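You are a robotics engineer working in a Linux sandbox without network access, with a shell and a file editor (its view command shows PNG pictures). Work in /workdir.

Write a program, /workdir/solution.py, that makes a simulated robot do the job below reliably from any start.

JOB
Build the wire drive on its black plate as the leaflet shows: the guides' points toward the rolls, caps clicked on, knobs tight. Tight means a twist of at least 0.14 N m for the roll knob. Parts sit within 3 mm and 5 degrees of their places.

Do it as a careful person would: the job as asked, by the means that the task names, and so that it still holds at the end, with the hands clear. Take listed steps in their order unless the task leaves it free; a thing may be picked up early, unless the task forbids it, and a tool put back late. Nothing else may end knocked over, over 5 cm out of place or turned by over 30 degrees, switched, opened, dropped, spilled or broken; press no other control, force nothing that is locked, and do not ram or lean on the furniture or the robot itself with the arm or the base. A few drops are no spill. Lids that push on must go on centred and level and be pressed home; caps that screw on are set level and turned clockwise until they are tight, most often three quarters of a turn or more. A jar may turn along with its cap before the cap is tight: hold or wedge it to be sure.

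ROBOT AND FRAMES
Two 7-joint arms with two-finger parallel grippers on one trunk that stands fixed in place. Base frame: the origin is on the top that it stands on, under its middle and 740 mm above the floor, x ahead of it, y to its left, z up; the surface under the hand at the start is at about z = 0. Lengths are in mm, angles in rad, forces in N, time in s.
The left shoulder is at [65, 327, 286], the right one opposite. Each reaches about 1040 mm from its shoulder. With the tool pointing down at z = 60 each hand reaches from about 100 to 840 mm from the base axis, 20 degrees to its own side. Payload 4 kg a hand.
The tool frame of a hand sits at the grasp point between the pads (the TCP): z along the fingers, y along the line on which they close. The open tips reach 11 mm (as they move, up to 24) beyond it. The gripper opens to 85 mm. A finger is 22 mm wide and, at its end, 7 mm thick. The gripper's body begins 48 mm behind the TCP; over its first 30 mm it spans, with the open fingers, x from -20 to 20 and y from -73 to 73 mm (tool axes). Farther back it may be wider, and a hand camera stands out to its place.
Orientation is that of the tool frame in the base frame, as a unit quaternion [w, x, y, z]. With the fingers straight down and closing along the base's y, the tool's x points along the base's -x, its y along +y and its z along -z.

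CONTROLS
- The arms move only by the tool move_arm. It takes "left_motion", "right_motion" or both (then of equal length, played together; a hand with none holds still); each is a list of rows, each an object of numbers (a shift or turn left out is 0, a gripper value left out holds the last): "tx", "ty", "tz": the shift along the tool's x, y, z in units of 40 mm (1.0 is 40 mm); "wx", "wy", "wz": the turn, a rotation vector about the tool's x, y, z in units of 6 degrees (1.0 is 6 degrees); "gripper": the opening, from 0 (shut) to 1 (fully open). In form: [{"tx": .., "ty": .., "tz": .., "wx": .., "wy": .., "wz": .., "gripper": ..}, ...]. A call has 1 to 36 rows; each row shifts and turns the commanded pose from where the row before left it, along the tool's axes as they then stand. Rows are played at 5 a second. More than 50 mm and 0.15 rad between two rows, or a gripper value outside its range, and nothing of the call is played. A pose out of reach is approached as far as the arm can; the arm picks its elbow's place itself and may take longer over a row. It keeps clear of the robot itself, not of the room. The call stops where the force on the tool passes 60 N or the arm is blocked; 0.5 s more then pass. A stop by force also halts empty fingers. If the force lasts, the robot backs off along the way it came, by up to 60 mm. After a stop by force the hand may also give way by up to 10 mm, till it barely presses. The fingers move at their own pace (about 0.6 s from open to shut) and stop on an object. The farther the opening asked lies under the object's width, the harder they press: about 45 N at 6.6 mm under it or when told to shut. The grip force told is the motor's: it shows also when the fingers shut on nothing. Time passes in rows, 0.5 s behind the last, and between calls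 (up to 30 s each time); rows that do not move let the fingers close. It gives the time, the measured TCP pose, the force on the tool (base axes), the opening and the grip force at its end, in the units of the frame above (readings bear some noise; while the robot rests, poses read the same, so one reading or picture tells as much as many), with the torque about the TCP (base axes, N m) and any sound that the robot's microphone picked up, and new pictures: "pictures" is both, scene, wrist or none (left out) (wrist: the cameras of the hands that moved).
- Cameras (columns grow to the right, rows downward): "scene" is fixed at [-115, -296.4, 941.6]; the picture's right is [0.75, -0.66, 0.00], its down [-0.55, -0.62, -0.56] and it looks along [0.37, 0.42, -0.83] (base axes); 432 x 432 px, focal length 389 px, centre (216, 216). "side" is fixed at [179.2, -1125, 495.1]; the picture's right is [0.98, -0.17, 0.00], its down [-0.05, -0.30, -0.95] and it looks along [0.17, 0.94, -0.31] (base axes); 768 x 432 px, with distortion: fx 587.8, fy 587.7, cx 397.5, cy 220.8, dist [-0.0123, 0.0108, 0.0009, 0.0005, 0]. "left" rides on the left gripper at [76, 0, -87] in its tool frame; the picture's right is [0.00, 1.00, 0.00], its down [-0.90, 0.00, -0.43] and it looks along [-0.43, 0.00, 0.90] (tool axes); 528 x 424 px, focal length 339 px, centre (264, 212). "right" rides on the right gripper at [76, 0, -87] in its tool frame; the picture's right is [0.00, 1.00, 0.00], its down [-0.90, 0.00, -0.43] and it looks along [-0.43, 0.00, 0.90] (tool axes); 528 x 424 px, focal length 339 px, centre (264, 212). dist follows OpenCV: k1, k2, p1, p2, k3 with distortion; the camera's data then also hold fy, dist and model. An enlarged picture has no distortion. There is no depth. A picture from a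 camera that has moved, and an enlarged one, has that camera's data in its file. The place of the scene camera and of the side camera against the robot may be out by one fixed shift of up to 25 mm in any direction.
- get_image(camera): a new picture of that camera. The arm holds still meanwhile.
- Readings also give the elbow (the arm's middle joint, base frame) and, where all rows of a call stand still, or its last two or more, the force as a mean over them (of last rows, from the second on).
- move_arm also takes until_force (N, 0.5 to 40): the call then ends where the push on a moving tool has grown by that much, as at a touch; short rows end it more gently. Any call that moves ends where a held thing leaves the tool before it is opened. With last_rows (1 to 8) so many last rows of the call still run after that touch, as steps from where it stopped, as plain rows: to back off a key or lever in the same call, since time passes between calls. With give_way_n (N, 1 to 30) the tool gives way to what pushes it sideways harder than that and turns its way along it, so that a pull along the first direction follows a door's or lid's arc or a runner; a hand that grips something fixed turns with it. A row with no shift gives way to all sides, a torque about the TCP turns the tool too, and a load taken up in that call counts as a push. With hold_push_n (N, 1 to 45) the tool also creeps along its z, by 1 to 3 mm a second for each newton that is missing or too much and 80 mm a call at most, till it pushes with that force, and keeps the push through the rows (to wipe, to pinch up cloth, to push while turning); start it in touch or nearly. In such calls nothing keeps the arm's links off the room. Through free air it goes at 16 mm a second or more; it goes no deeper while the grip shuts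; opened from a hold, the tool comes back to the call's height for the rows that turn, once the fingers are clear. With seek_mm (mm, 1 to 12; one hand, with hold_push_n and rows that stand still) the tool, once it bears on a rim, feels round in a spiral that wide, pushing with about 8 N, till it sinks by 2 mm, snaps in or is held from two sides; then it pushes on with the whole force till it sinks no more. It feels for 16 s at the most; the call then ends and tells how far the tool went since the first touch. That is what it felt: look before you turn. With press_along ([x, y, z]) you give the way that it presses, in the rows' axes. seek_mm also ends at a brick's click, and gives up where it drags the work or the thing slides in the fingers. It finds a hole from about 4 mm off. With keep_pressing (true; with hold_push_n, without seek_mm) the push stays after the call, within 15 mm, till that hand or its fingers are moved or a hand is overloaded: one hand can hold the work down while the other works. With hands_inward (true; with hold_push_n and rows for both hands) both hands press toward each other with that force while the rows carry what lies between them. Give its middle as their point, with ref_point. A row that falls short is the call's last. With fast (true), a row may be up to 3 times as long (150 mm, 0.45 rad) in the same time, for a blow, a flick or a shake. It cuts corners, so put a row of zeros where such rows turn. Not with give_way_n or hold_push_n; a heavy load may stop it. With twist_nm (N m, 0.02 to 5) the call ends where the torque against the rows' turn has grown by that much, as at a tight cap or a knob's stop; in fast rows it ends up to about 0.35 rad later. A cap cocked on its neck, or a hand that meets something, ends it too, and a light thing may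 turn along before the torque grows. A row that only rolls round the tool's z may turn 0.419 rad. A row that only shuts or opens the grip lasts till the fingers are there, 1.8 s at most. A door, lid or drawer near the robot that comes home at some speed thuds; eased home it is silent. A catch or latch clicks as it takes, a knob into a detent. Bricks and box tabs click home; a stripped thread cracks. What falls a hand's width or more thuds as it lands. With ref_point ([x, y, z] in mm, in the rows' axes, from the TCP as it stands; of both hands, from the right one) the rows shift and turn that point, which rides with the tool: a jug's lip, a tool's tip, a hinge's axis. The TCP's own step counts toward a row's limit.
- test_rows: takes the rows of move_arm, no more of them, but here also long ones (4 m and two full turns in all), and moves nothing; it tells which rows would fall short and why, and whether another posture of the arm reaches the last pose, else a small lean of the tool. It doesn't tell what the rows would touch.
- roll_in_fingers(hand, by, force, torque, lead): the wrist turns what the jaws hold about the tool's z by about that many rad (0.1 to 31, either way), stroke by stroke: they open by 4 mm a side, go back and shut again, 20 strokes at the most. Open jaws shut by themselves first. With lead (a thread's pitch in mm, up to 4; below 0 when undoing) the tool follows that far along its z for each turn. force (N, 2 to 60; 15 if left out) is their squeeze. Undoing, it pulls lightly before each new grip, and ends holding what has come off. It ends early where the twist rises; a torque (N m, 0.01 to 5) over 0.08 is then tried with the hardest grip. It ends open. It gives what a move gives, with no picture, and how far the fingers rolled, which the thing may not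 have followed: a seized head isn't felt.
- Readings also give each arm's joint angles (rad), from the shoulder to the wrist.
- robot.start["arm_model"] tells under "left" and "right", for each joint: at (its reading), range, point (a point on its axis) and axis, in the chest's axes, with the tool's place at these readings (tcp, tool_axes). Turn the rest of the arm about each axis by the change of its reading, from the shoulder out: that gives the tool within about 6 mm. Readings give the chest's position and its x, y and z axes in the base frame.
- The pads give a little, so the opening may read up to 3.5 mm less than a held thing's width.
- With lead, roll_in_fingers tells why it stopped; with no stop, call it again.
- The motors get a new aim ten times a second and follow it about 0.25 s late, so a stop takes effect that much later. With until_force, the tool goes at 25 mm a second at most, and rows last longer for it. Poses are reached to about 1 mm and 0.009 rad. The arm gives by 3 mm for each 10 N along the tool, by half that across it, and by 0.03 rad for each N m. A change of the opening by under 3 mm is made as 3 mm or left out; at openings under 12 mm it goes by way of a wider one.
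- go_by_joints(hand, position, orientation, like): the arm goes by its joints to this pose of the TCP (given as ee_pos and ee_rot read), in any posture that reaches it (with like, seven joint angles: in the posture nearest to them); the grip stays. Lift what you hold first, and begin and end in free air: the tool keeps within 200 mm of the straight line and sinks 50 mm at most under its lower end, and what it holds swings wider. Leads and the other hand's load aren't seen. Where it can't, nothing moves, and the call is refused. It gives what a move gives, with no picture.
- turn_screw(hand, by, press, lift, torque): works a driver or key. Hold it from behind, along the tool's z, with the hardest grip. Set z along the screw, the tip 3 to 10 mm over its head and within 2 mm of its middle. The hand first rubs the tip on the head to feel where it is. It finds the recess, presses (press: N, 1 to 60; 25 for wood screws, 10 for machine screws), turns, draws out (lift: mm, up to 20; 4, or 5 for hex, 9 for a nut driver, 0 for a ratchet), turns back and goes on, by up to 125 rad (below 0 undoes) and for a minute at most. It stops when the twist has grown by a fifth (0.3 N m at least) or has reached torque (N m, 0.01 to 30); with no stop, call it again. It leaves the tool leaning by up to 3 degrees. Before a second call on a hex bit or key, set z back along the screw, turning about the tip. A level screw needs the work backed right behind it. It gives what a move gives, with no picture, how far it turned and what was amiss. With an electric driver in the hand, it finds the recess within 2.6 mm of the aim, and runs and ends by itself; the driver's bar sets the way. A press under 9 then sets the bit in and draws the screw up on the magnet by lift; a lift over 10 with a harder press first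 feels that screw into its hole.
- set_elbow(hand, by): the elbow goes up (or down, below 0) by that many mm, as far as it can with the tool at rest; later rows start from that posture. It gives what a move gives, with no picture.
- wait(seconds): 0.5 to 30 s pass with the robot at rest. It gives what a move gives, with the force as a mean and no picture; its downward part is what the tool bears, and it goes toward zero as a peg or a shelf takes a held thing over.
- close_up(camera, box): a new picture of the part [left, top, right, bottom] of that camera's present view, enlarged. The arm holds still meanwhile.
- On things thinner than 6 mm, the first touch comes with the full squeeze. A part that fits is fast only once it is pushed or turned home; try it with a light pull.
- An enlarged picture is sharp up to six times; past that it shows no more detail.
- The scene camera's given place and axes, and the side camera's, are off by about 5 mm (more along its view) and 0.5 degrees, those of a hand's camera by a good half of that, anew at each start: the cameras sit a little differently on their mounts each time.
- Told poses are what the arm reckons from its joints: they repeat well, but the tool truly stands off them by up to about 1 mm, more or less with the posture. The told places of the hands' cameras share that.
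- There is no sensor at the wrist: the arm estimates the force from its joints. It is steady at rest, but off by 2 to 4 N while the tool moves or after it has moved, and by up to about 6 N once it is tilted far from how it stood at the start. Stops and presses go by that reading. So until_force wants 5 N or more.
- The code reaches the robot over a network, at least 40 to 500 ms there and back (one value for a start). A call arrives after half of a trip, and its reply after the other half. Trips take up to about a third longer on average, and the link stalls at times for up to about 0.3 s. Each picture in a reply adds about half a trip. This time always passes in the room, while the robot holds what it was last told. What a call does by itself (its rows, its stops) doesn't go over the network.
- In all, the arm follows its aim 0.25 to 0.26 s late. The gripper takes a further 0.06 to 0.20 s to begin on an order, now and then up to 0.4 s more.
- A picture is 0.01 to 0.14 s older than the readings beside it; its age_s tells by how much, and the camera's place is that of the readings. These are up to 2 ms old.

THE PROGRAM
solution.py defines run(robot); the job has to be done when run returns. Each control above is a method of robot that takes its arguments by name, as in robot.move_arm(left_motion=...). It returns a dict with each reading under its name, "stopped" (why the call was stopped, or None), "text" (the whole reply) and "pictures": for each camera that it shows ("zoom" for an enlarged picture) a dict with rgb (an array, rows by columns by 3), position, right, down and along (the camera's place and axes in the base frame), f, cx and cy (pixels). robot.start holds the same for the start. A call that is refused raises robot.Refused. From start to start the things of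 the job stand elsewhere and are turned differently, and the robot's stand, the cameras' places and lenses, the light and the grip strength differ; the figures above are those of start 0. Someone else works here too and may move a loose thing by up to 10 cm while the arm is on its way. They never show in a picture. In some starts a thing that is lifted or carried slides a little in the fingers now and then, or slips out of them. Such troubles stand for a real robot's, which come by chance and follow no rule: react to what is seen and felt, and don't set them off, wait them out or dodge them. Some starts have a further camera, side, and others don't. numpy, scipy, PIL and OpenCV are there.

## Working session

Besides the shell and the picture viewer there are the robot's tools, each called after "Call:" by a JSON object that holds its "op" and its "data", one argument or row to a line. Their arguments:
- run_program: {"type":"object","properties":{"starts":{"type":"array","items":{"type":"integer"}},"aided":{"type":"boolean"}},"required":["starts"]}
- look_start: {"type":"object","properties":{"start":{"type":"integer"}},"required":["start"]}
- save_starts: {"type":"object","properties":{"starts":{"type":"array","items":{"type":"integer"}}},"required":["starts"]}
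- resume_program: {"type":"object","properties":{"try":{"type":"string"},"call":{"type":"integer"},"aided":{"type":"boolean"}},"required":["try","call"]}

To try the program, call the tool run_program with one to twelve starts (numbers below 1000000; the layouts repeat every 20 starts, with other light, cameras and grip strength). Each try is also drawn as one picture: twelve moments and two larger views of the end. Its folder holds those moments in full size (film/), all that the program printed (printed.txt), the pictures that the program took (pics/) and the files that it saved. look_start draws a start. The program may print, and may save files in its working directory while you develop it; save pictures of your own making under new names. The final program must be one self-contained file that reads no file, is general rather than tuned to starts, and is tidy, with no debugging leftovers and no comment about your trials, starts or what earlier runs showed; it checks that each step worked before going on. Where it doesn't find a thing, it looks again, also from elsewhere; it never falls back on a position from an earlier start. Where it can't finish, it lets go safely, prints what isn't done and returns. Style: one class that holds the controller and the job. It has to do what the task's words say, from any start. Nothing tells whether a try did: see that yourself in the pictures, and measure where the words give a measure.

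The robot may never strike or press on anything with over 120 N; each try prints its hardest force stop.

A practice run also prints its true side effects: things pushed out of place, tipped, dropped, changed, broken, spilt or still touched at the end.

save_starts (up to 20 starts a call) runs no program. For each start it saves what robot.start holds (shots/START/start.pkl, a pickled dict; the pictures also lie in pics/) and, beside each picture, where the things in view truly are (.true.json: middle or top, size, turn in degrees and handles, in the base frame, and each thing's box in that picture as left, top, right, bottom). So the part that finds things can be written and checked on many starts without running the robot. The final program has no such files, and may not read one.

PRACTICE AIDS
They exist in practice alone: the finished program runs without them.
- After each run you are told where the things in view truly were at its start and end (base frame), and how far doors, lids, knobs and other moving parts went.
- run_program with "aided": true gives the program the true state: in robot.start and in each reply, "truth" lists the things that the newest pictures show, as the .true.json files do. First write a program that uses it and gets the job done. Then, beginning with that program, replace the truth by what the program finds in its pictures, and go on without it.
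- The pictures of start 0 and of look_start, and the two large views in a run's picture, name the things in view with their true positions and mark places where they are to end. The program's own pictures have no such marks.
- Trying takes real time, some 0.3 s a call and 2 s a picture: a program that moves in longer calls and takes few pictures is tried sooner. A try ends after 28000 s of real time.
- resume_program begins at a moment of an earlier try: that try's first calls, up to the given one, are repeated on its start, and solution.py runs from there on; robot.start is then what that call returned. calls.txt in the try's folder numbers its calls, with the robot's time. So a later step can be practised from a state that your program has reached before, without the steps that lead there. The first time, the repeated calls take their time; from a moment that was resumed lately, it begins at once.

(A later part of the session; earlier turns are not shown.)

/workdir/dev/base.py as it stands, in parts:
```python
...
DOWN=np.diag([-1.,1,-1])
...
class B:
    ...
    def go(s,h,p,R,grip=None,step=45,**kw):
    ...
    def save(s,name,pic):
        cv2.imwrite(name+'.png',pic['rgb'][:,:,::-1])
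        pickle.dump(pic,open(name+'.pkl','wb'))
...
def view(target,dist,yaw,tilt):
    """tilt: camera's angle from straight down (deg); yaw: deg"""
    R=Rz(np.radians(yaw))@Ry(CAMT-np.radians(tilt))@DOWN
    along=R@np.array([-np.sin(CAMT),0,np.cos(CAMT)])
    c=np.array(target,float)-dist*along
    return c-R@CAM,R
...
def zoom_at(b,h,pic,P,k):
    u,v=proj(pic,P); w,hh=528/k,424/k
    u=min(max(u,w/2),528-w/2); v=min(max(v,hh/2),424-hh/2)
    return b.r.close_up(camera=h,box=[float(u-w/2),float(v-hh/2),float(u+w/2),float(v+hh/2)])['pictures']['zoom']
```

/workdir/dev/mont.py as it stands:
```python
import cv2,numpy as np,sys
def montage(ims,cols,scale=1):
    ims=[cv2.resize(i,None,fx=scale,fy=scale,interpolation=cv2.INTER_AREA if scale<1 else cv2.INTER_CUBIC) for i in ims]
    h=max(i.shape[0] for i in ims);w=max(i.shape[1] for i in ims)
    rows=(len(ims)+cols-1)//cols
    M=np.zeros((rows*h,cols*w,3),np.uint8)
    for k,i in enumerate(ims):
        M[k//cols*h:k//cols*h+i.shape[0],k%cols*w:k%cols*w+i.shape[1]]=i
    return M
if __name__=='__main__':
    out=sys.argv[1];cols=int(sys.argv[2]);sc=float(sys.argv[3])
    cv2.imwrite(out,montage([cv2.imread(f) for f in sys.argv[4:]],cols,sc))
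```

View /workdir/dev/m1.png

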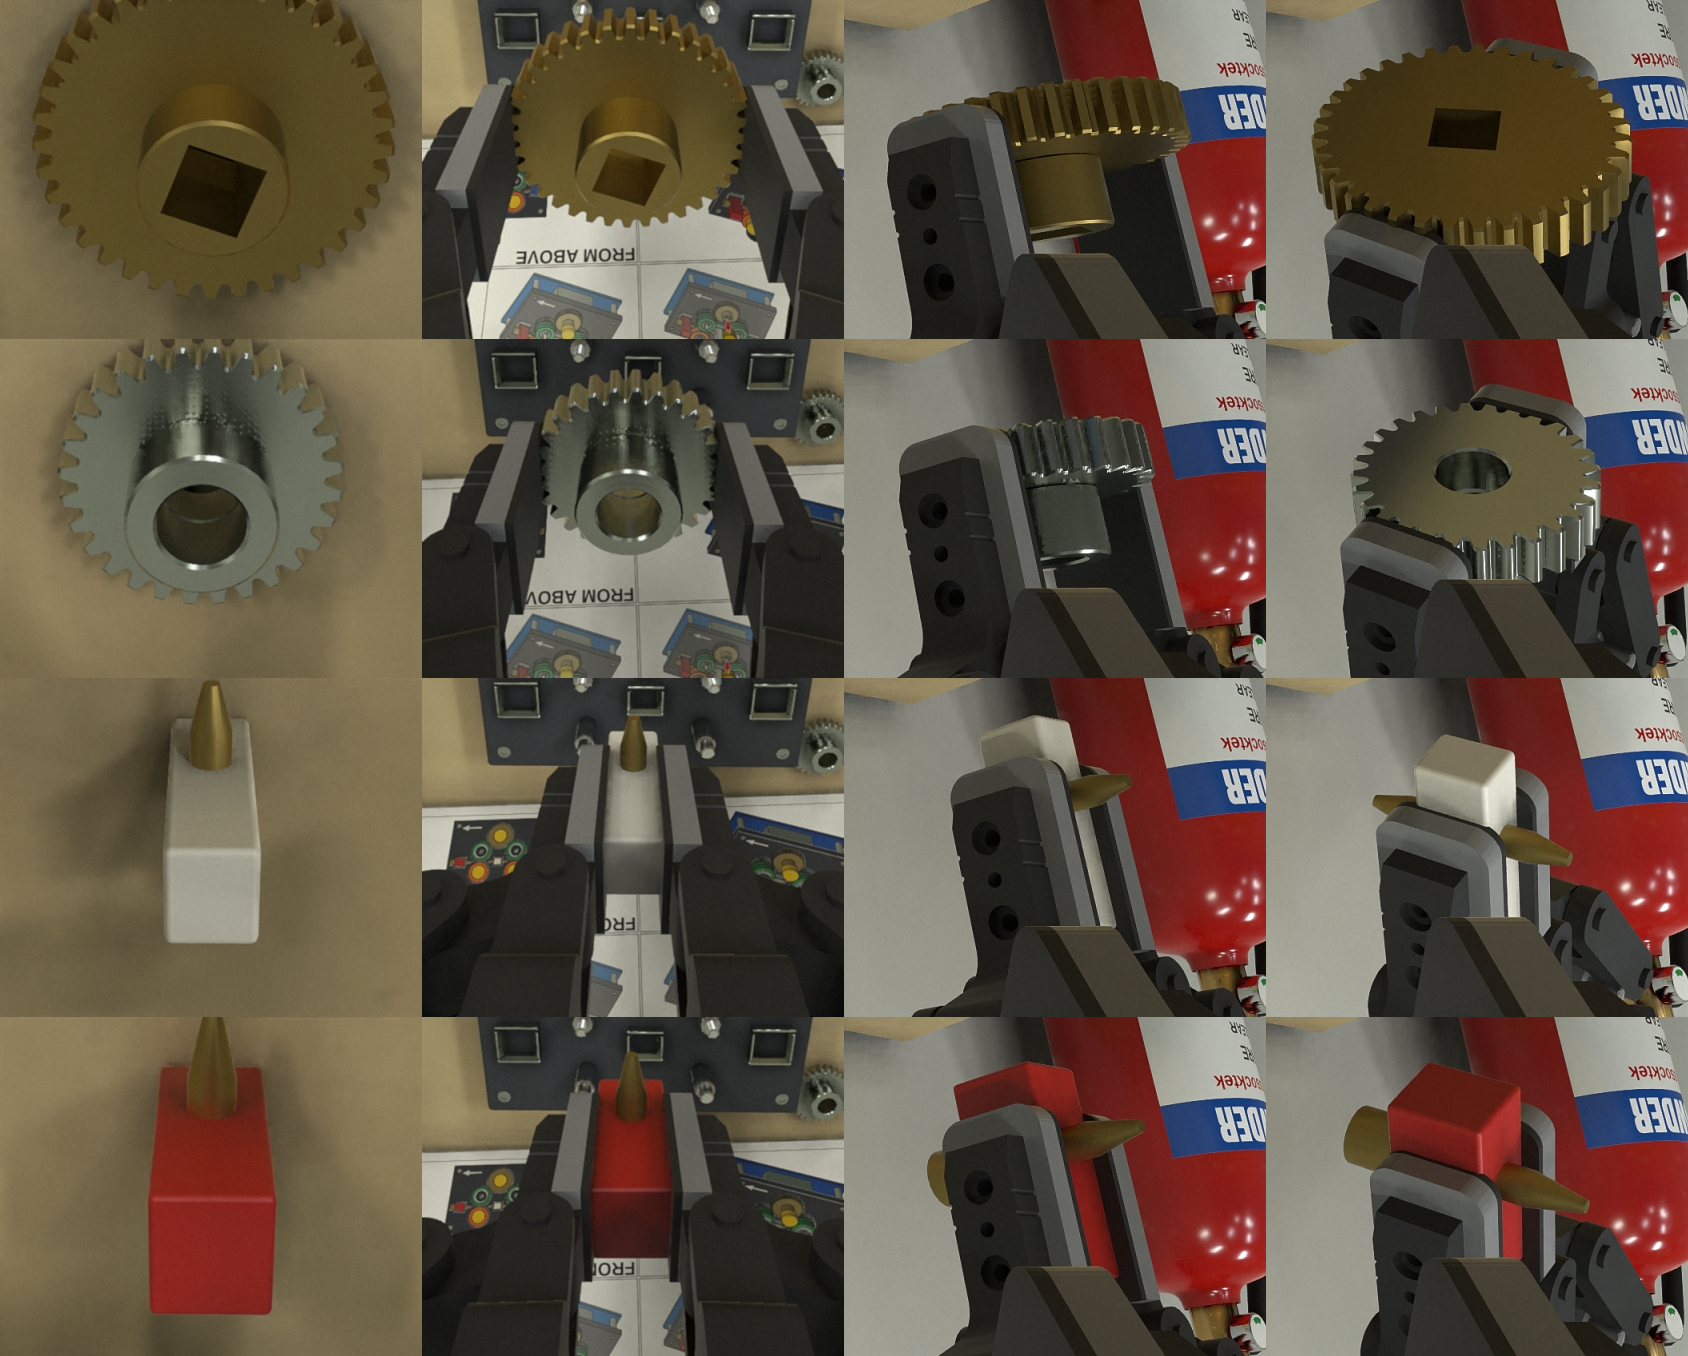

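View /workdir/dev/m2.png

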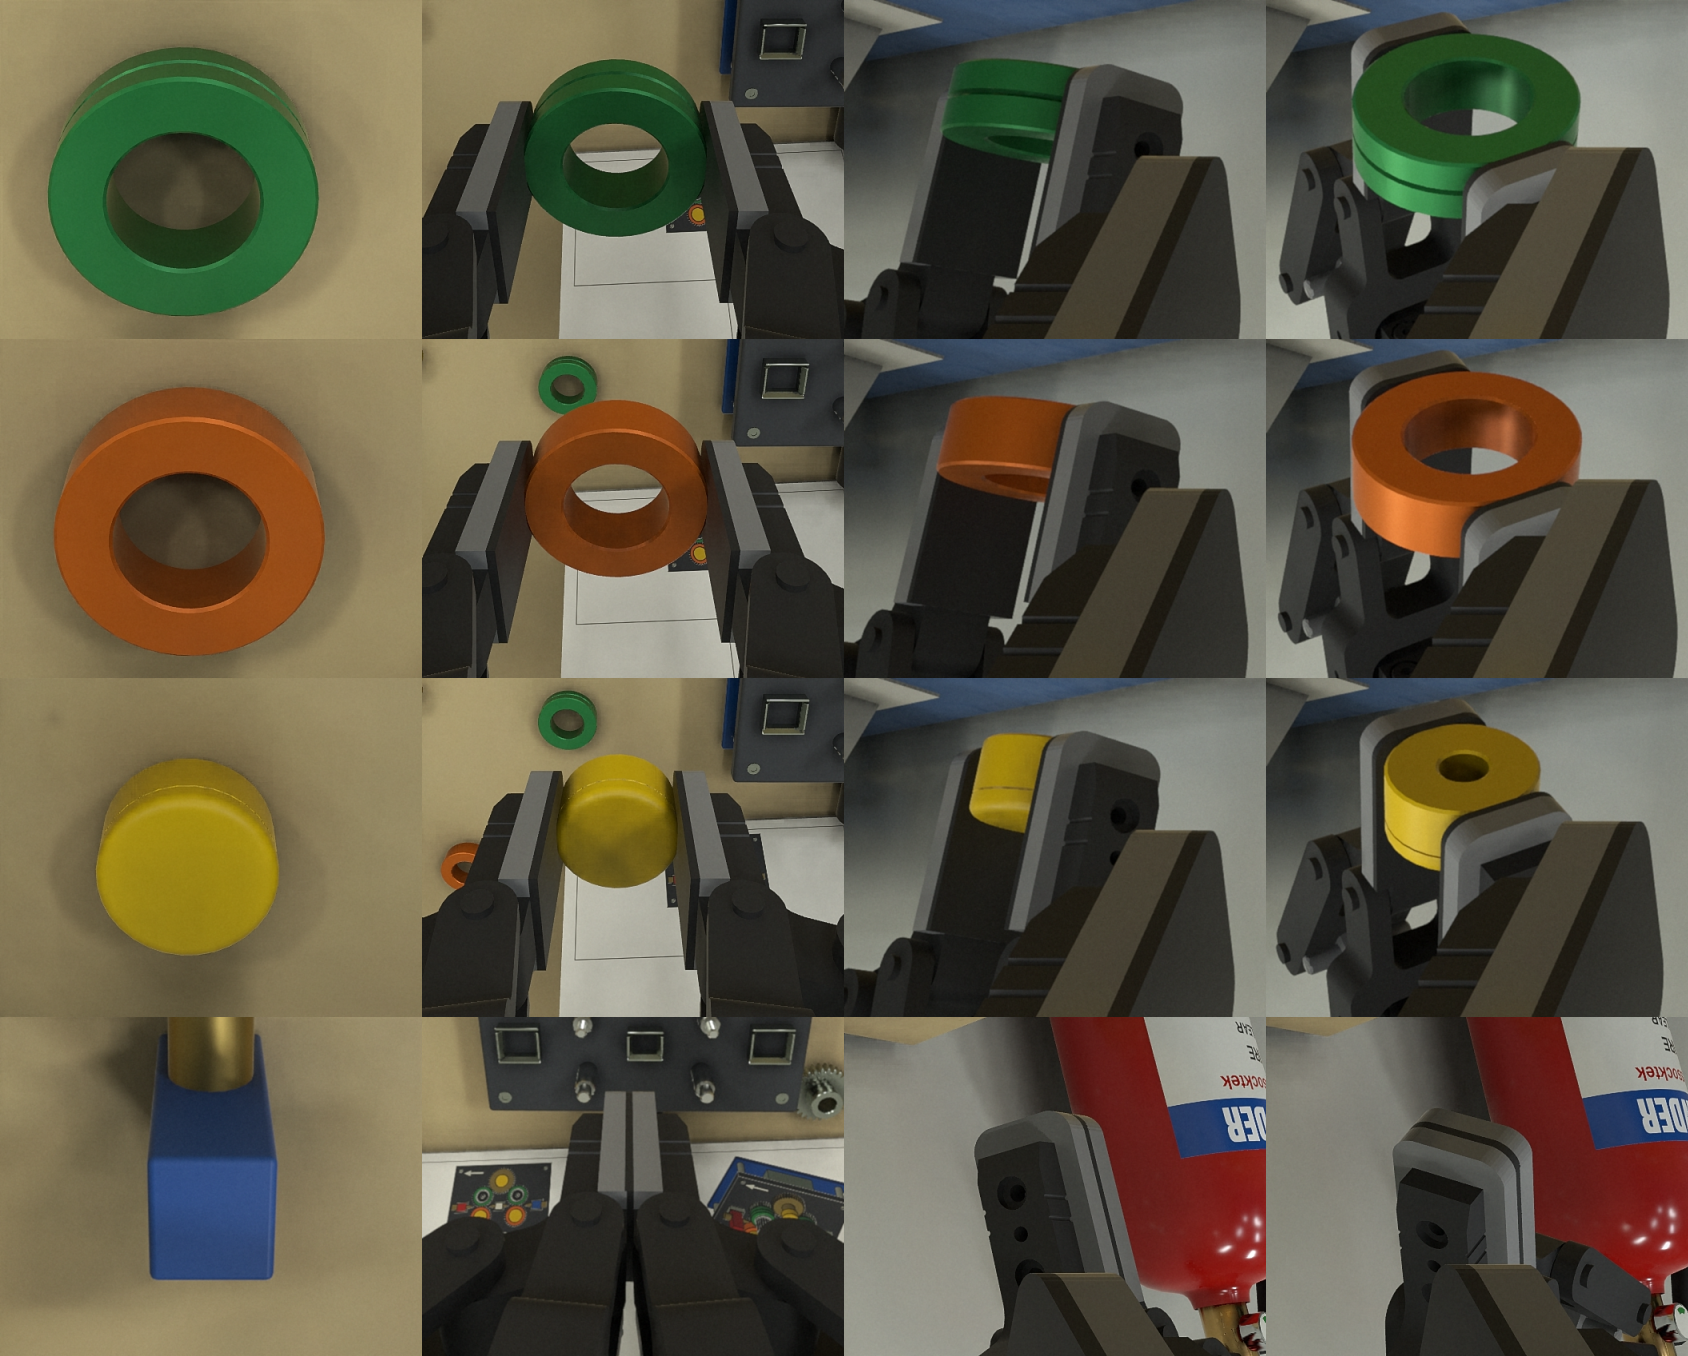

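```bash
cd /workdir; cat > dev/geo.py <<'E'
import numpy as np, cv2, pickle, json
from scipy.spatial.transform import Rotation as Rot
def load(f): return pickle.load(open(f,'rb'))
def axes(p):
    M=np.array([p['right'],p['down'],p['along']],float).T
    U,_,V=np.linalg.svd(M); return U@V
def proj(p,P,cal=np.zeros(6)):
    R=axes(p); c=np.array(p['position'])+R@cal[:3]; R=R@Rot.from_rotvec(cal[3:6]).as_matrix()
    d=(np.asarray(P,float)-c)@R
    return np.stack([p['cx']+p['f']*d[...,0]/d[...,2],p['cy']+p['f']*d[...,1]/d[...,2]],-1)
def back(p,uv,z,cal=np.zeros(6)):
    R=axes(p); c=np.array(p['position'])+R@cal[:3]; R=R@Rot.from_rotvec(cal[3:6]).as_matrix()
    uv=np.asarray(uv,float)
    d=np.stack([(uv[...,0]-p['cx'])/p['f'],(uv[...,1]-p['cy'])/p['f'],np.ones(uv.shape[:-1])],-1)@R.T
    return c+d*((z-c[2])/d[...,2])[...,None]
E
python3 - <<'E'
import sys; sys.path.insert(0,'dev')
from geo import *
from mont import montage
from scipy.optimize import least_squares
R='runs/003_start0/'
V=[load(R+f'v{n}.pkl') for n in range(12)]
# rough: arrow centroid by brightness
obs=[]
for n,p in enumerate(V):
    g=p['rgb'].astype(float).mean(2)
    row=[]
    for P in [(312,8,45),(303,-22,45),(303,156,45),(420,-22,45),(420,156,45)]:
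        row.append(proj(p,P))
    obs.append(row)
print(back(V[1],[[165,127],[416,127],[164,294],[190,136]],45))
print(back(V[0],[[151,127],[434,126],[172,279]],45))
print(back(V[1],[[165,127],[416,127],[164,294]],40))
print(back(V[0],[[151,127],[434,126],[172,279]],40))
for k in ['v0','z0']:
    p=load(R+k+'.pkl'); print({a:b for a,b in p.items() if a!='rgb'})
E
```

```text
[[317.86940138  -4.87817404  45.        ]
 [317.06032206 177.44323226  45.        ]
 [438.77598013  -5.20997023  45.        ]
 [324.31269663  13.22295838  45.        ]]
[[320.74609799  -5.35789192  45.        ]
 [320.36519893 178.25119337  45.        ]
 [440.85961961  -5.73135314  45.        ]]
[[316.61267095  -6.30891862  40.        ]
 [315.78712015 179.72424269  40.        ]
 [439.98070285  -6.64746962  40.        ]]
[[321.7107453   -7.01687422  40.        ]
 [321.32129055 180.71640436  40.        ]
 [444.5222346   -7.39872405  40.        ]]
{'position': array([277.8,  68.5, 267.6]), 'right': array([ 0.0017,  1.    , -0.0016]), 'down': array([ 9.060e-01, -9.000e-04,  4.232e-01]), 'along': array([ 0.4232, -0.0022, -0.906 ]), 'f': 338.6, 'cx': 264.0, 'cy': 212.0, 'age_s': 0.019}
{'position': array([277.3,  67.7, 267.6]), 'right': array([0.001 , 1.    , 0.0017]), 'down': array([ 0.9062, -0.0016,  0.4228]), 'along': array([ 0.4228,  0.0011, -0.9062]), 'f': 1015.8, 'cx': 264.0, 'cy': 191.1, 'age_s': 0.033}
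```

```bash
cd /workdir; python3 - <<'E'
import json
for s in range(20):
    t=json.load(open(f'shots/{s}/pics/000_scene.true.json'))['things']
    print(s,sorted({(x['name'][:7],*x['size'],*x['foot_top_z'],x['tilt']) for x in t})==sorted({(x['name'][:7],*x['size'],*x['foot_top_z'],x['tilt']) for x in json.load(open(f'shots/0/pics/000_scene.true.json'))['things']}),t[0]['foot_top_z'],end='; ')
E
cat > dev/fitplate0.py <<'E'
import sys; sys.path.insert(0,'dev')
from geo import *
from mont import montage
from scipy.optimize import least_squares
from scipy.ndimage import map_coordinates, gaussian_filter
R='runs/003_start0/'
V=[load(R+f'v{n}.pkl') for n in range(12)]
def seg(a,b,step,trim=0.1):
    a=np.array(a,float);b=np.array(b,float);n=max(2,int(step))
    t=np.linspace(trim,1-trim,n)[:,None]
    return a+(b-a)*t,np.tile((b-a)/np.linalg.norm(b-a),(n,1))
def model(g,cam):
    a,b,th,r,tip,tail,av,hl,hw,sw=g
    P=[];T=[]
    poly=[(tip,av),(tip-hl,av+hw),(tip-hl,av+sw),(tail,av+sw),(tail,av-sw),(tip-hl,av-sw),(tip-hl,av-hw)]
    for i,n in enumerate([8,2,12,2,12,2,8]):
        p,t=seg((*poly[i],0),(*poly[(i+1)%7],0),n,0.25);P.append(p);T.append(t)
    c=[(a-r,-b+r),(a-r,b-r),(-a+r,b-r),(-a+r,-b+r)]
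    for i in range(4):
        p,t=seg((*c[i],0),(*c[(i+1)%4],0),24,0.04)
        out=np.cross(t,[0,0,1]); facing=((cam-p)*out).sum(1)>0
        p[:,2]=np.where(facing,-th+r,-r)
        n=np.cross(t,cam-p); n/=np.linalg.norm(n,axis=1)[:,None]
        P.append(p+r*n);T.append(t)
    return np.vstack(P),np.vstack(T)
def world(x):
    return Rot.from_rotvec([0,0,x[3]]).as_matrix(),x[:3]
def pts(x,p,ex=np.zeros(6)):
    Rw,t=world(x[:4]); cam=(p['position']-t)@Rw
    P,T=model(x[10:20],cam)
    uv=proj(p,P@Rw.T+t,x[4:10]+ex); uv2=proj(p,(P+0.1*T)@Rw.T+t,x[4:10]+ex)
    d=uv2-uv; d/=np.linalg.norm(d,axis=1)[:,None]
    return uv,np.stack([-d[:,1],d[:,0]],1)
def find(p,uv,n,rng):
    if 'g' not in p: p['g']=gaussian_filter(p['rgb'].astype(float),(0.7,0.7,0))
    s=np.arange(-rng,rng+.01,.25)
    q=uv[:,None]+n[:,None]*s[None,:,None]
    I=np.stack([map_coordinates(p['g'][...,c],[q[...,1]-.5,q[...,0]-.5],order=1,cval=np.nan) for c in range(3)],-1)
    G=np.linalg.norm(I[:,4:]-I[:,:-4],axis=2); G=np.nan_to_num(G); s=s[2:-2]
    k=(G*np.exp(-.5*(s/rng)**2)).argmax(1); i=np.arange(len(k))
    w=np.clip(G-0.7*G[i,k][:,None],0,None)*(abs(s[None]-s[k][:,None])<1.6)
    off=(w*s).sum(1)/(w.sum(1)+1e-9)
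    return uv+n*off[:,None],(G[i,k]>8)&(k>0)&(k<len(s)-1)
x=np.r_[380,86,50,-np.pi/2,np.zeros(6),100,70,8,1.5,81,40,-52,14,6,1.5]
for rng in [12,8,5,3,2.5,2.5]:
    O=[]
    for p in V:
        uv,n=pts(x,p); q,ok=find(p,uv,n,rng); O.append((q,n,ok))
    free=np.arange(10) if rng>6 else np.arange(20)
    def res(y):
        xx=x.copy();xx[free]=y
        return np.concatenate([((pts(xx,p)[0]-q)*n).sum(1)[ok] for p,(q,n,ok) in zip(V,O)]+[xx[4:7]/10,[(xx[13]-1.5)]])
    s=least_squares(res,x[free],loss='cauchy',f_scale=rng/5,x_scale='jac'); x[free]=s.x
    print(rng,np.median(abs(s.fun)),x.round(3))
# free poses
ex=np.zeros((12,6))
for it in range(3):
    O=[]
    for p,e in zip(V,ex):
        uv,n=pts(x,p,e); q,ok=find(p,uv,n,2.5); O.append((q,n,ok))
    def res(y):
        xx=y[:20];E=y[20:].reshape(12,6)
        return np.concatenate([((pts(xx,p,e)[0]-q)*n).sum(1)[ok] for p,e,(q,n,ok) in zip(V,E,O)]+[xx[4:7]/10,E[:,:3].ravel()*.2,E[:,3:].ravel()*60])
    s=least_squares(res,np.r_[x,ex.ravel()],loss='cauchy',f_scale=.3,x_scale='jac'); x=s.x[:20];ex=s.x[20:].reshape(12,6)
    print(np.median(abs(s.fun)),x.round(3))
print(ex.round(3))
np.savez('dev/p0.npz',x=x,ex=ex)
ims=[]
for p,e in zip(V[:6],ex):
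    im=cv2.resize(p['rgb'][...,::-1],None,fx=1,fy=1); 
    for u,v in pts(x,p,e)[0]: cv2.circle(im,(int(u*16-8),int(v*16-8)),12,(0,0,255),-1,shift=4)
    ims.append(im)
cv2.imwrite('dev/m1.png',montage(ims,3))
E
python3 dev/fitplate0.py
```

```text
0 True [0.0, 24.0]; 1 True [0.0, 24.0]; 2 True [0.0, 24.0]; 3 True [0.0, 24.0]; 4 True [0.0, 24.0]; 5 True [0.0, 24.0]; 6 True [0.0, 24.0]; 7 True [0.0, 24.0]; 8 True [0.0, 24.0]; 9 True [0.0, 24.0]; 10 True [0.0, 24.0]; 11 True [0.0, 24.0]; 12 True [0.0, 24.0]; 13 True [0.0, 24.0]; 14 True [0.0, 24.0]; 15 True [0.0, 24.0]; 16 True [0.0, 24.0]; 17 True [0.0, 24.0]; 18 True [0.0, 24.0]; 19 True [0.0, 24.0]; 12 0.8460064593600225 [ 3.76169e+02  8.83080e+01  4.97070e+01 -1.56800e+00  2.40000e-02
  1.30900e+00  3.45300e+00  1.20000e-02  8.00000e-03  3.00000e-03
  1.00000e+02  7.00000e+01  8.00000e+00  1.50000e+00  8.10000e+01
  4.00000e+01 -5.20000e+01  1.40000e+01  6.00000e+00  1.50000e+00]
8 0.5181641162060422 [ 3.75379e+02  8.89270e+01  4.84240e+01 -1.56600e+00  1.26800e+00
 -9.30000e-02  4.31100e+00  1.10000e-02  6.00000e-03 -1.00000e-03
  1.00000e+02  7.00000e+01  8.00000e+00  1.50000e+00  8.10000e+01
  4.00000e+01 -5.20000e+01  1.40000e+01  6.00000e+00  1.50000e+00]
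5 0.19533593667447807 [ 3.75337e+02  8.91010e+01  5.01350e+01 -1.56700e+00  1.87300e+00
 -1.09200e+00  4.03100e+00  7.00000e-03  5.00000e-03 -1.00000e-03
  1.00184e+02  7.01870e+01  1.29240e+01  4.45300e+00  8.02790e+01
  3.98740e+01 -5.19400e+01  1.45840e+01  6.23800e+00  1.57600e+00]
3 0.16901154944452743 [ 3.75333e+02  8.91930e+01  5.00800e+01 -1.56800e+00  1.85800e+00
 -1.37800e+00  3.65200e+00  6.00000e-03  5.00000e-03 -0.00000e+00
  1.00143e+02  7.01110e+01  1.29060e+01  3.86900e+00  8.04130e+01
  3.99540e+01 -5.20250e+01  1.45840e+01  6.30000e+00  1.59200e+00]
2.5 0.167367327375183 [ 3.75342e+02  8.92020e+01  5.00760e+01 -1.56800e+00  1.87100e+00
 -1.41300e+00  3.52700e+00  6.00000e-03  5.00000e-03 -0.00000e+00
  1.00177e+02  7.01210e+01  1.28940e+01  3.79800e+00  8.04670e+01
  3.99700e+01 -5.20570e+01  1.46020e+01  6.30400e+00  1.59100e+00]
2.5 0.16625204212668998 [ 3.75343e+02  8.92010e+01  5.00770e+01 -1.56800e+00  1.86600e+00
 -1.41200e+00  3.53400e+00  6.00000e-03  5.00000e-03 -0.00000e+00
  1.00173e+02  7.01170e+01  1.28940e+01  3.79400e+00  8.04620e+01
  3.99690e+01 -5.20550e+01  1.46000e+01  6.30400e+00  1.59100e+00]
0.09176108110791889 [ 3.75434e+02  8.93410e+01  5.12730e+01 -1.57100e+00  2.36900e+00
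 -4.44000e-01  6.85000e-01  7.00000e-03  2.00000e-03  2.00000e-03
  1.00903e+02  7.06670e+01  1.30130e+01  3.83200e+00  8.10400e+01
  4.02420e+01 -5.24660e+01  1.47140e+01  6.34400e+00  1.60400e+00]
0.08865860717509384 [ 3.75467e+02  8.93480e+01  5.13110e+01 -1.57100e+00  2.40300e+00
 -4.20000e-01  6.92000e-01  7.00000e-03  2.00000e-03  2.00000e-03
  1.00890e+02  7.06610e+01  1.30570e+01  3.86100e+00  8.10140e+01
  4.02420e+01 -5.24690e+01  1.47000e+01  6.34100e+00  1.60400e+00]
0.08909313523170803 [ 3.75465e+02  8.93450e+01  5.13140e+01 -1.57100e+00  2.40400e+00
 -4.20000e-01  6.90000e-01  7.00000e-03  2.00000e-03  2.00000e-03
  1.00889e+02  7.06590e+01  1.30580e+01  3.85900e+00  8.10130e+01
  4.02380e+01 -5.24680e+01  1.47000e+01  6.34100e+00  1.60400e+00]
[[ 0.122 -0.022  0.103  0.001 -0.    -0.001]
 [ 0.261  0.337 -0.039  0.004  0.     0.001]
 [-0.128 -0.047  0.21  -0.002 -0.001 -0.   ]
 [-0.138  0.183  0.291 -0.001  0.001 -0.001]
 [ 0.231 -0.286  0.148 -0.002 -0.001 -0.001]
 [-0.11  -0.413 -0.105 -0.    -0.001  0.   ]
 [ 0.039  0.138 -0.189  0.002 -0.    -0.001]
 [ 0.058  0.357 -0.525  0.001 -0.    -0.   ]
 [ 0.11  -0.135  0.134 -0.    -0.001  0.001]
 [-0.207  0.152  0.445 -0.     0.001  0.002]
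 [ 0.178 -0.389  0.166 -0.001  0.    -0.001]
 [-0.038 -0.002 -0.542  0.     0.001  0.001]]
```

```bash
cd /workdir; cat dev/base.py > solution.py; cat >> solution.py <<'E'
def run(robot):
    b=B(robot)
    C=np.array([375,89,50.])
    b.go('left',[300,450,330],DOWN)
    n=0
    for dist,yaw,tilt in [(260,0,0),(260,0,25),(260,0,62),(280,45,62),(280,-60,55),(260,-90,25),(300,-150,25),(300,-210,25)]:
        p,R=view(C,dist,yaw,tilt)
        r=b.go('right',p,R)
        b.last=r=robot.wait(seconds=1)
        print(dist,yaw,tilt,p.round(1),r['right_ee_pos'],r['right_joint angles'],r.get("right joints allow a turn about the tool's z of"))
        pic=robot.get_image(camera='right')['pictures']['right']
        b.save(f'v{n}',pic)
        if n<5:
            k=0
            for du in (-50,50):
                for dv in (-35,35):
                    b.save(f'z{n}_{k}',zoom_at(b,'right',pic,C+[dv,du,5],3)); k+=1
        n+=1
    def show(tag,r):
        q=r['right_ee_rot'];R=Rot.from_quat([q[1],q[2],q[3],q[0]]).as_matrix()
        print(tag,r['t'],r['right_ee_pos'],(1000*Rot.from_matrix(R@DOWN.T).as_rotvec()).round(0),r['right_wrist_force'],r['right_torque'],r['stopped'])
    show('go',b.go('right',[380,60,160],DOWN))
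    for i in range(3): show('wait',robot.wait(seconds=0.5))
    for i in range(3): show('zero',robot.move_arm(right_motion=[{}]))
    for d in (0.2,0.5,1,3):
        for ax in ('tx','ty','tz'):
            for sg in (1,1,-1,-1):
                robot.move_arm(right_motion=[{ax:sg*d/40}])
                show(f'{ax} {sg*d}',robot.wait(seconds=0.5))
    for i in range(4):
        show('back',robot.move_arm(right_motion=[{'tx':1}]*2))
        show('forth',robot.move_arm(right_motion=[{'tx':-1}]*2))
    show('wait',robot.wait(seconds=1))
    print(robot.test_rows(right_motion=[{'wz':-30}]))
    print(robot.test_rows(right_motion=[{'tx':9.5,'ty':-1.5,'tz':2}]))
E
```

```text
(no output)
```

Call:
{"op": "run_program", "data": {
  "starts": [0]
}}

```text
start 0: the program ran to its end; ended at 173 s after 159 calls; force stops 0; side effects: none; picture: runs/005_start0/film.png
truly, at the start (base frame, mm): drive gear middle [203.0, 44.0, 12.0], turned 70.0 degrees; roll gear middle [382.0, 409.0, 12.0], turned -43.0 degrees; grooved feed roll middle [422.0, -119.0, 7.0], turned 32.0 degrees; roll gear middle [280.0, 545.0, 12.0], turned 132.0 degrees; grooved feed roll middle [114.0, -76.0, 7.0], turned -138.0 degrees; roll gear middle [153.0, 138.0, 12.0], turned 49.0 degrees; plain feed roll middle [552.0, -204.0, 7.0], turned 137.0 degrees; roll gear middle [456.0, 219.0, 12.0], turned 84.0 degrees; plain feed roll middle [139.0, -216.0, 7.0], turned 78.0 degrees; inlet wire guide middle [276.0, 319.0, 21.0], turned 89.0 degrees; middle wire guide middle [555.0, 386.0, 21.0], turned 71.0 degrees; outlet wire guide middle [229.0, 142.0, 21.0], turned -172.0 degrees; roll knob middle [290.0, -129.0, 14.0], turned -48.0 degrees; roll knob middle [410.0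, -314.0, 14.0], turned 60.0 degrees; axle cap middle [353.0, -86.0, 8.0], turned -173.0 degrees; axle cap middle [189.0, -41.0, 8.0], turned -24.0 degrees
truly, at the end (base frame, mm): drive gear middle [203.0, 44.0, 12.0], turned 70.0 degrees; roll gear middle [382.0, 409.0, 12.0], turned -43.0 degrees; grooved feed roll middle [422.0, -119.0, 7.0], turned 32.0 degrees; roll gear middle [280.0, 545.0, 12.0], turned 132.0 degrees; grooved feed roll middle [114.0, -76.0, 7.0], turned -138.0 degrees; roll gear middle [153.0, 138.0, 12.0], turned 49.0 degrees; plain feed roll middle [552.0, -204.0, 7.0], turned 137.0 degrees; roll gear middle [456.0, 219.0, 12.0], turned 84.0 degrees; plain feed roll middle [139.0, -216.0, 7.0], turned 78.0 degrees; inlet wire guide middle [276.0, 319.0, 21.0], turned 89.0 degrees; middle wire guide middle [555.0, 386.0, 21.0], turned 71.0 degrees; outlet wire guide middle [229.0, 142.0, 21.0], turned -172.0 degrees; roll knob middle [290.0, -129.0, 14.0], turned -48.0 degrees; roll knob middle [410.0, -314.0, 14.0], turned 60.0 degrees; axle cap middle [353.0, -86.0, 8.0], turned -173.0 degrees; axle cap middle [189.0, -41.0, 8.0], turned -24.0 degrees
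.8, 60.4, 159.0] [ 2. -6.  4.] [0.3, 1.3, 0.0] [-0.12, -0.03, -0.15] None
tz -1 135.2 [380.8, 60.6, 159.9] [ 2. -6.  4.] [0.6, 1.1, -0.2] [-0.15, 0.07, -0.18] None
tx 3 137.4 [377.5, 59.7, 159.6] [ 2. -6.  4.] [1.0, 1.3, -0.4] [-0.08, 0.1, -0.09] None
tx 3 139.7 [374.6, 60.0, 160.4] [ 2. -6.  4.] [0.9, 1.2, -0.1] [-0.07, 0.04, 0.01] None
tx -3 141.8 [377.7, 59.9, 160.2] [ 2. -6.  4.] [0.9, 1.0, 0.0] [-0.09, 0.09, -0.1] None
tx -3 144.0 [380.6, 60.3, 160.4] [ 2. -6.  4.] [0.8, 0.7, -0.2] [-0.12, 0.06, -0.11] None
ty 3 146.3 [380.5, 62.9, 159.9] [ 2. -6.  4.] [1.5, 1.2, -0.5] [-0.15, 0.2, -0.05] None
ty 3 148.5 [380.5, 65.6, 160.4] [ 2. -6.  4.] [1.0, 1.0, -0.1] [-0.01, 0.15, -0.03] None
ty -3 150.6 [380.9, 62.8, 160.0] [ 0. -6.  4.] [0.3, 1.0, -0.5] [-0.1, 0.1, -0.09] None
ty -3 152.9 [381.2, 60.1, 160.2] [ 0. -6.  4.] [0.3, 1.3, -0.3] [-0.09, 0.02, -0.07] None
tz 3 155.0 [381.2, 60.0, 156.7] [ 0. -6.  4.] [0.5, 1.0, -0.3] [-0.08, 0.09, -0.12] None
tz 3 157.2 [381.2, 59.9, 154.2] [ 0. -6.  4.] [0.4, 0.8, -0.6] [0.02, 0.04, -0.12] None
tz -3 159.4 [381.1, 60.0, 157.3] [ 0. -6.  4.] [1.0, 0.9, -0.9] [-0.12, 0.13, -0.05] None
tz -3 161.5 [381.1, 59.8, 159.6] [ 2. -6.  4.] [0.8, 0.6, -0.5] [-0.07, 0.1, -0.2] None
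back 162.7 [300.8, 59.9, 160.0] [  2. -10.   4.] [0.1, 1.8, -0.2] [-0.26, 0.0, -0.06] None
forth 163.8 [380.9, 59.8, 160.0] [0. 0. 4.] [0.6, 1.3, -0.2] [-0.2, 0.14, -0.06] None
back 164.9 [300.1, 59.9, 160.4] [  4. -10.   4.] [1.0, 0.6, -0.7] [0.03, 0.14, -0.11] None
forth 166.1 [380.8, 59.9, 159.7] [0. 0. 4.] [-0.5, 1.0, -0.4] [-0.08, -0.14, 0.01] None
back 167.2 [300.6, 59.7, 160.3] [  4. -10.   4.] [0.7, 2.1, 0.0] [-0.14, 0.18, -0.09] None
forth 168.3 [380.5, 59.5, 160.3] [0. 0. 4.] [-0.1, 1.0, -0.3] [-0.09, 0.01, -0.05] None
back 169.5 [301.1, 59.8, 159.6] [  2. -10.   4.] [0.1, 1.1, -1.8] [-0.06, 0.15, -0.07] None
forth 170.6 [380.6, 60.2, 159.4] [0. 0. 4.] [0.1, 2.0, -0.4] [-0.17, -0.05, -0.07] None
wait 172.4 [380.7, 59.8, 159.4] [ 2. -6.  4.] [0.4, 1.8, -0.6] [-0.13, 0.03, -0.12] None
{'stopped': None, 'text': 'every row is in reach', 'every row is in reach': '', 'pictures': {}}
{'stopped': None, 'text': "right hand would fall short: row 1 (row 1: the arm would meet the robot's body; short by 304.0 mm and 0.0 rad; no clear posture reaches the last pose from here)", 'right hand would fall short': "row 1 (row 1: the arm would meet the robot's body; short by 304.0 mm and 0.0 rad; no clear posture reaches the last pose from here)", 'pictures': {}}
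```

```bash
cd /workdir; head -56 runs/005_start0/printed.txt | cut -c1-150
```

```text
260 0 0 [406.2  89.  198.8] [406.0, 89.4, 198.9] [0.527, 0.956, -0.531, 0.878, 0.08, 1.665, 2.222] None
260 0 25 [340.4  89.  198. ] [340.8, 88.5, 198.5] [0.688, 0.606, -0.471, 1.452, 0.272, 1.154, 1.95] None
260 0 62 [258.3  89.  147.4] [258.2, 88.9, 146.4] [1.641, 0.564, 0.148, 1.913, 0.813, 0.819, 1.012] None
280 45 62 [280.   -6.  156.8] [279.5, -5.9, 157.0] [1.208, 0.223, 0.075, 2.525, 2.377, 0.286, 0.447] None
280 -60 55 [314.8 193.2 172.4] [314.6, 193.2, 173.0] [1.356, 1.059, 0.183, 0.668, 0.227, 1.758, 0.864] None
260 -90 25 [375.  123.6 198. ] [374.8, 123.5, 198.4] [1.045, 0.654, 0.164, 1.283, -0.115, 1.206, 0.691] None
300 -150 25 [419.6 114.7 234.3] [419.7, 115.0, 233.9] [1.101, 0.695, 0.428, 1.129, -0.271, 1.365, -0.18] None
300 -210 25 [419.6  63.3 234.3] [419.1, 63.1, 234.2] [1.196, 0.637, 0.661, 1.304, -0.38, 1.326, -1.063] None
go 49.1 [380.6, 59.8, 159.9] [ -2. -10.   4.] [1.0, 0.9, -0.5] [-0.11, 0.17, -0.1] None
wait 50.3 [380.5, 59.6, 160.1] [ 2. -6.  4.] [0.9, 1.5, -0.8] [-0.18, 0.14, -0.17] None
wait 51.6 [380.5, 59.6, 160.0] [ 2. -6.  4.] [1.0, 1.5, -0.9] [-0.19, 0.14, -0.17] None
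wait 53.0 [380.5, 59.6, 160.0] [ 2. -6.  4.] [1.0, 1.5, -0.9] [-0.19, 0.14, -0.16] None
zero 53.9 [380.5, 59.6, 160.0] [ 0. -6.  4.] [1.0, 1.5, -0.9] [-0.19, 0.14, -0.16] None
zero 54.9 [380.5, 59.6, 160.0] [ 2. -6.  4.] [1.0, 1.5, -0.9] [-0.19, 0.14, -0.17] None
zero 55.8 [380.5, 59.6, 160.0] [ 2. -6.  4.] [0.9, 1.5, -0.9] [-0.19, 0.14, -0.17] None
tx 0.2 58.0 [380.5, 59.6, 160.0] [ 2. -6.  4.] [0.9, 1.5, -0.9] [-0.2, 0.14, -0.16] None
tx 0.2 60.2 [380.5, 59.6, 160.0] [ 2. -6.  4.] [0.9, 1.5, -0.9] [-0.19, 0.14, -0.16] None
tx -0.2 62.4 [380.5, 59.6, 160.0] [ 2. -6.  4.] [0.9, 1.6, -0.9] [-0.2, 0.14, -0.17] None
tx -0.2 64.6 [380.5, 59.6, 160.0] [ 2. -6.  4.] [0.9, 1.5, -0.9] [-0.2, 0.14, -0.17] None
ty 0.2 66.8 [380.5, 59.6, 160.0] [ 2. -6.  4.] [0.9, 1.5, -0.8] [-0.2, 0.13, -0.17] None
ty 0.2 69.0 [380.3, 60.0, 160.3] [ 2. -6.  4.] [0.4, 2.0, -0.9] [-0.29, 0.1, -0.15] None
ty -0.2 71.1 [380.3, 60.0, 160.3] [ 2. -6.  4.] [0.4, 2.0, -0.9] [-0.29, 0.1, -0.15] None
ty -0.2 73.4 [380.3, 60.0, 160.3] [ 2. -6.  4.] [0.4, 2.0, -0.9] [-0.29, 0.1, -0.16] None
tz 0.2 75.5 [380.3, 60.0, 160.3] [ 2. -6.  4.] [0.4, 2.0, -0.9] [-0.29, 0.09, -0.15] None
tz 0.2 77.7 [380.3, 60.0, 160.3] [ 2. -6.  4.] [0.4, 2.0, -0.9] [-0.29, 0.1, -0.15] None
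tz -0.2 79.9 [380.3, 60.0, 160.3] [ 2. -6.  4.] [0.5, 2.1, -0.9] [-0.3, 0.1, -0.15] None
tz -0.2 82.1 [380.3, 60.0, 160.3] [ 2. -6.  4.] [0.4, 2.1, -0.9] [-0.29, 0.1, -0.15] None
tx 0.5 84.4 [380.3, 60.0, 160.3] [ 2. -6.  4.] [0.4, 2.0, -0.9] [-0.29, 0.1, -0.16] None
tx 0.5 86.5 [379.8, 59.4, 160.2] [ 2. -6.  4.] [0.6, 2.4, -0.9] [-0.27, 0.13, -0.12] None
tx -0.5 88.7 [379.9, 59.9, 160.2] [ 2. -6.  4.] [0.3, 2.4, -1.1] [-0.34, 0.08, -0.11] None
tx -0.5 90.9 [379.9, 59.9, 160.2] [ 2. -6.  4.] [0.3, 2.4, -1.1] [-0.34, 0.07, -0.11] None
ty 0.5 93.0 [380.8, 60.8, 160.2] [ 2. -6.  4.] [0.5, 2.4, -0.8] [-0.33, 0.03, -0.09] None
ty 0.5 95.2 [380.8, 60.8, 160.3] [ 2. -6.  4.] [0.8, 2.3, -1.2] [-0.34, 0.06, -0.08] None
ty -0.5 97.4 [380.8, 60.8, 160.3] [ 2. -6.  4.] [0.8, 2.2, -1.2] [-0.33, 0.05, -0.08] None
ty -0.5 99.6 [380.8, 60.4, 160.0] [ 2. -6.  4.] [0.5, 2.3, -1.4] [-0.27, 0.0, -0.07] None
tz 0.5 101.8 [380.8, 60.4, 160.0] [ 2. -6.  4.] [0.4, 2.4, -1.4] [-0.27, 0.0, -0.07] None
tz 0.5 104.0 [380.8, 60.4, 159.0] [ 2. -6.  4.] [0.8, 2.4, -1.3] [-0.24, 0.1, -0.01] None
tz -0.5 106.2 [380.8, 60.3, 159.7] [ 2. -6.  4.] [0.4, 2.2, -0.9] [-0.2, 0.02, 0.0] None
tz -0.5 108.5 [380.8, 60.3, 159.7] [ 2. -6.  4.] [0.5, 2.3, -1.0] [-0.2, 0.03, 0.0] None
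tx 1 110.7 [380.0, 59.5, 159.9] [ 2. -6.  4.] [0.5, 2.0, -0.7] [-0.16, 0.04, -0.03] None
tx 1 112.9 [379.5, 60.4, 160.0] [ 2. -6.  4.] [0.5, 2.2, -0.9] [-0.22, 0.04, -0.05] None
tx -1 115.1 [379.5, 60.4, 160.0] [ 2. -6.  4.] [0.4, 2.2, -0.9] [-0.23, 0.04, -0.05] None
tx -1 117.3 [380.9, 60.3, 159.8] [ 2. -6.  4.] [0.8, 1.7, -0.5] [-0.18, 0.05, -0.09] None
ty 1 119.5 [380.5, 60.6, 160.2] [ 2. -6.  4.] [0.4, 1.5, -0.2] [-0.13, 0.07, -0.06] None
ty 1 121.7 [380.4, 62.0, 159.8] [ 2. -6.  4.] [0.3, 0.8, -0.2] [-0.01, -0.1, -0.03] None
ty -1 123.9 [380.7, 60.3, 159.7] [ 0. -4.  4.] [0.1, 0.7, -0.4] [-0.05, -0.08, -0.13] None
ty -1 126.3 [380.6, 60.4, 159.7] [ 0. -6.  4.] [0.1, 1.1, 0.1] [-0.19, -0.08, -0.18] None
tz 1 128.5 [380.6, 60.6, 158.7] [ 2. -6.  4.] [-0.2, 1.0, -0.1] [-0.07, -0.09, -0.16] None
tz 1 130.7 [380.5, 60.7, 158.0] [ 2. -6.  4.] [-0.1, 1.2, 0.1] [-0.15, -0.08, -0.17] None
tz -1 133.0 [380.8, 60.4, 159.0] [ 2. -6.  4.] [0.3, 1.3, 0.0] [-0.12, -0.03, -0.15] None
tz -1 135.2 [380.8, 60.6, 159.9] [ 2. -6.  4.] [0.6, 1.1, -0.2] [-0.15, 0.07, -0.18] None
tx 3 137.4 [377.5, 59.7, 159.6] [ 2. -6.  4.] [1.0, 1.3, -0.4] [-0.08, 0.1, -0.09] None
tx 3 139.7 [374.6, 60.0, 160.4] [ 2. -6.  4.] [0.9, 1.2, -0.1] [-0.07, 0.04, 0.01] None
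tx -3 141.8 [377.7, 59.9, 160.2] [ 2. -6.  4.] [0.9, 1.0, 0.0] [-0.09, 0.09, -0.1] None
tx -3 144.0 [380.6, 60.3, 160.4] [ 2. -6.  4.] [0.8, 0.7, -0.2] [-0.12, 0.06, -0.11] None
ty 3 146.3 [380.5, 62.9, 159.9] [ 2. -6.  4.] [1.5, 1.2, -0.5] [-0.15, 0.2, -0.05] None
```

```bash
cd /workdir; cat > dev/fitplate1.py <<'E'
import sys; sys.path.insert(0,'dev')
src=open('dev/fitplate0.py').read().split("x=np.r_[380")[0].replace('003_start0','005_start0').replace('range(12)','range(8)')
exec(src)
np.set_printoptions(suppress=True,linewidth=150)
G=[[V[n]]+([load(R+f'z{n}_{k}.pkl') for k in range(4)] if n<5 else []) for n in range(8)]
x=np.r_[375.3,89.2,50,-1.568,1.9,-1.4,3.5,.006,.005,0,100,70,12,3,80.3,40,-52,14.6,6.3,1.6]
ex=np.zeros((8,6))
for it,w in enumerate([20,20,1,1]):
    O=[]
    for g,e in zip(G,ex):
        for p in g:
            uv,n=pts(x,p,e); q,ok=find(p,uv,n,2.5 if p['f']<400 else 4); O.append((q,n,ok))
    def res(y):
        xx=y[:20];E=y[20:].reshape(8,6)
        PE=[(p,e) for g,e in zip(G,E) for p in g]
        return np.concatenate([((pts(xx,p,e)[0]-q)*n).sum(1)[ok] for (p,e),(q,n,ok) in zip(PE,O)]+[xx[4:7]/10,w*E[:,:3].ravel()*.5,w*E[:,3:].ravel()*200,[(xx[10]-100)*(100 if it>1 else 0)]])
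    s=least_squares(res,np.r_[x,ex.ravel()],loss='soft_l1',f_scale=.3,x_scale='jac'); x=s.x[:20];ex=s.x[20:].reshape(8,6)
    print(np.median(abs(s.fun)),x.round(3))
print(ex.round(4))
np.savez('dev/p1.npz',x=x,ex=ex)
E
python3 dev/fitplate1.py
cat > dev/overlay.py <<'E'
import sys; sys.path.insert(0,'dev')
from geo import *
from mont import montage
d=np.load('dev/p1.npz');x=d['x'];ex=d['ex']
R='runs/005_start0/'
Rw=Rot.from_rotvec([0,0,x[3]]).as_matrix();t=x[:3]
def circ(u,v,z,r,n=48):
    a=np.linspace(0,2*np.pi,n+1);return np.stack([u+r*np.cos(a),v+r*np.sin(a),z+0*a],1)
def rect(u,v,z,a,b): return np.array([[u-a,v-b,z],[u+a,v-b,z],[u+a,v+b,z],[u-a,v+b,z],[u-a,v-b,z]],float)
def draw(n,k,C,sc=2):
    p=load(R+f'z{n}_{k}.pkl'); im=cv2.resize(p['rgb'][...,::-1],None,fx=sc,fy=sc,interpolation=cv2.INTER_CUBIC)
    for c in C:
        uv=proj(p,c@Rw.T+t,x[4:10]+ex[n])*sc-.5
        cv2.polylines(im,[(uv*16).astype(np.int32)],False,(0,0,255),1,cv2.LINE_AA,4)
    return im
def tri(obs):
    A=np.zeros((3,3));b=np.zeros(3)
    for n,k,uv in obs:
        p=load(R+f'z{n}_{k}.pkl');cal=x[4:10]+ex[n]
        a=back(p,uv,0,cal);c=back(p,uv,100,cal);dd=(c-a)/np.linalg.norm(c-a);M=np.eye(3)-np.outer(dd,dd);A+=M;b+=M@a
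    return (np.linalg.solve(A,b)-t)@Rw
def ortho(n,z,k=None,res=8,box=(-100,100,-45,50)):
    U,Vv=np.meshgrid(np.arange(box[0],box[1],1/res)+.5/res,np.arange(box[3],box[2],-1/res)-.5/res)
    P=np.stack([U,Vv,z+0*U],-1)@Rw.T+t
    out=np.zeros(U.shape+(3,),np.uint8)
    for kk in range(4):
        p=load(R+f'z{n}_{kk}.pkl'); uv=(proj(p,P,x[4:10]+ex[n])-.5).astype(np.float32)
        w=cv2.remap(p['rgb'][...,::-1],uv[...,0],uv[...,1],cv2.INTER_CUBIC)
        m=(uv[...,0]>2)&(uv[...,0]<525)&(uv[...,1]>2)&(uv[...,1]<421); out[m]=w[m]
    return out
if __name__=='__main__':
    C=[]
    for u in(-35,35):
        for v in(-5,37):
            C+=[circ(u,v,0,6),circ(u,v,24,6),circ(u,v,36,2)]
    C+=[rect(0,-34,0,6,6),rect(0,-34,24,6,6),circ(0,-34,34,3)]
    C+=[rect(u,16,12,a,b) for u,a,b in[(-78,13,12),(78,13,12),(0,11,10)]]
    cv2.imwrite('dev/m1.png',montage([draw(0,1,C,1.5),draw(0,0,C,1.5),draw(2,1,C,1.5),draw(3,1,C,1.5)],2))
E
python3 dev/overlay.py
```

```text
0.12553855824390103 [375.491  89.293  50.295  -1.57    2.159  -1.288   2.139   0.006   0.004   0.001 100.735  70.512  12.947   4.159  80.681  40.173 -52.346  14.443
   6.21    1.558]
0.13282851837976234 [375.519  89.302  50.365  -1.57    2.144  -1.182   3.379   0.007   0.004   0.001 100.308  70.212  12.931   4.237  80.332  39.982 -52.112  14.393
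   6.175   1.551]
0.12309745681043083 [375.748  89.291  51.002  -1.57    1.991  -0.41    3.772   0.008   0.004   0.001 100.     69.977  12.821   4.149  80.093  39.865 -51.921  14.341
   6.159   1.547]
0.1229842013643713 [375.749  89.306  50.984  -1.57    1.993  -0.446   3.787   0.008   0.004   0.001 100.     69.979  12.828   4.149  80.091  39.865 -51.925  14.34
   6.16    1.547]
[[ 0.0443 -0.1224 -0.4866  0.0002 -0.0001 -0.0005]
 [ 0.3676  0.3314  0.091   0.0003 -0.0015 -0.0004]
 [ 0.1108 -0.0545  0.1636 -0.0018 -0.0003 -0.0006]
 [-0.2053 -0.244   0.4749 -0.0019  0.      0.0002]
 [ 0.0313 -0.3011  0.0301 -0.0016  0.0004 -0.0001]
 [-0.5227  1.004   0.1779  0.0025  0.0025  0.0019]
 [-0.3744 -0.1098 -0.2288  0.001   0.0013  0.0005]
 [ 0.7756 -0.0456 -0.1385  0.0011 -0.0026 -0.0005]]
```

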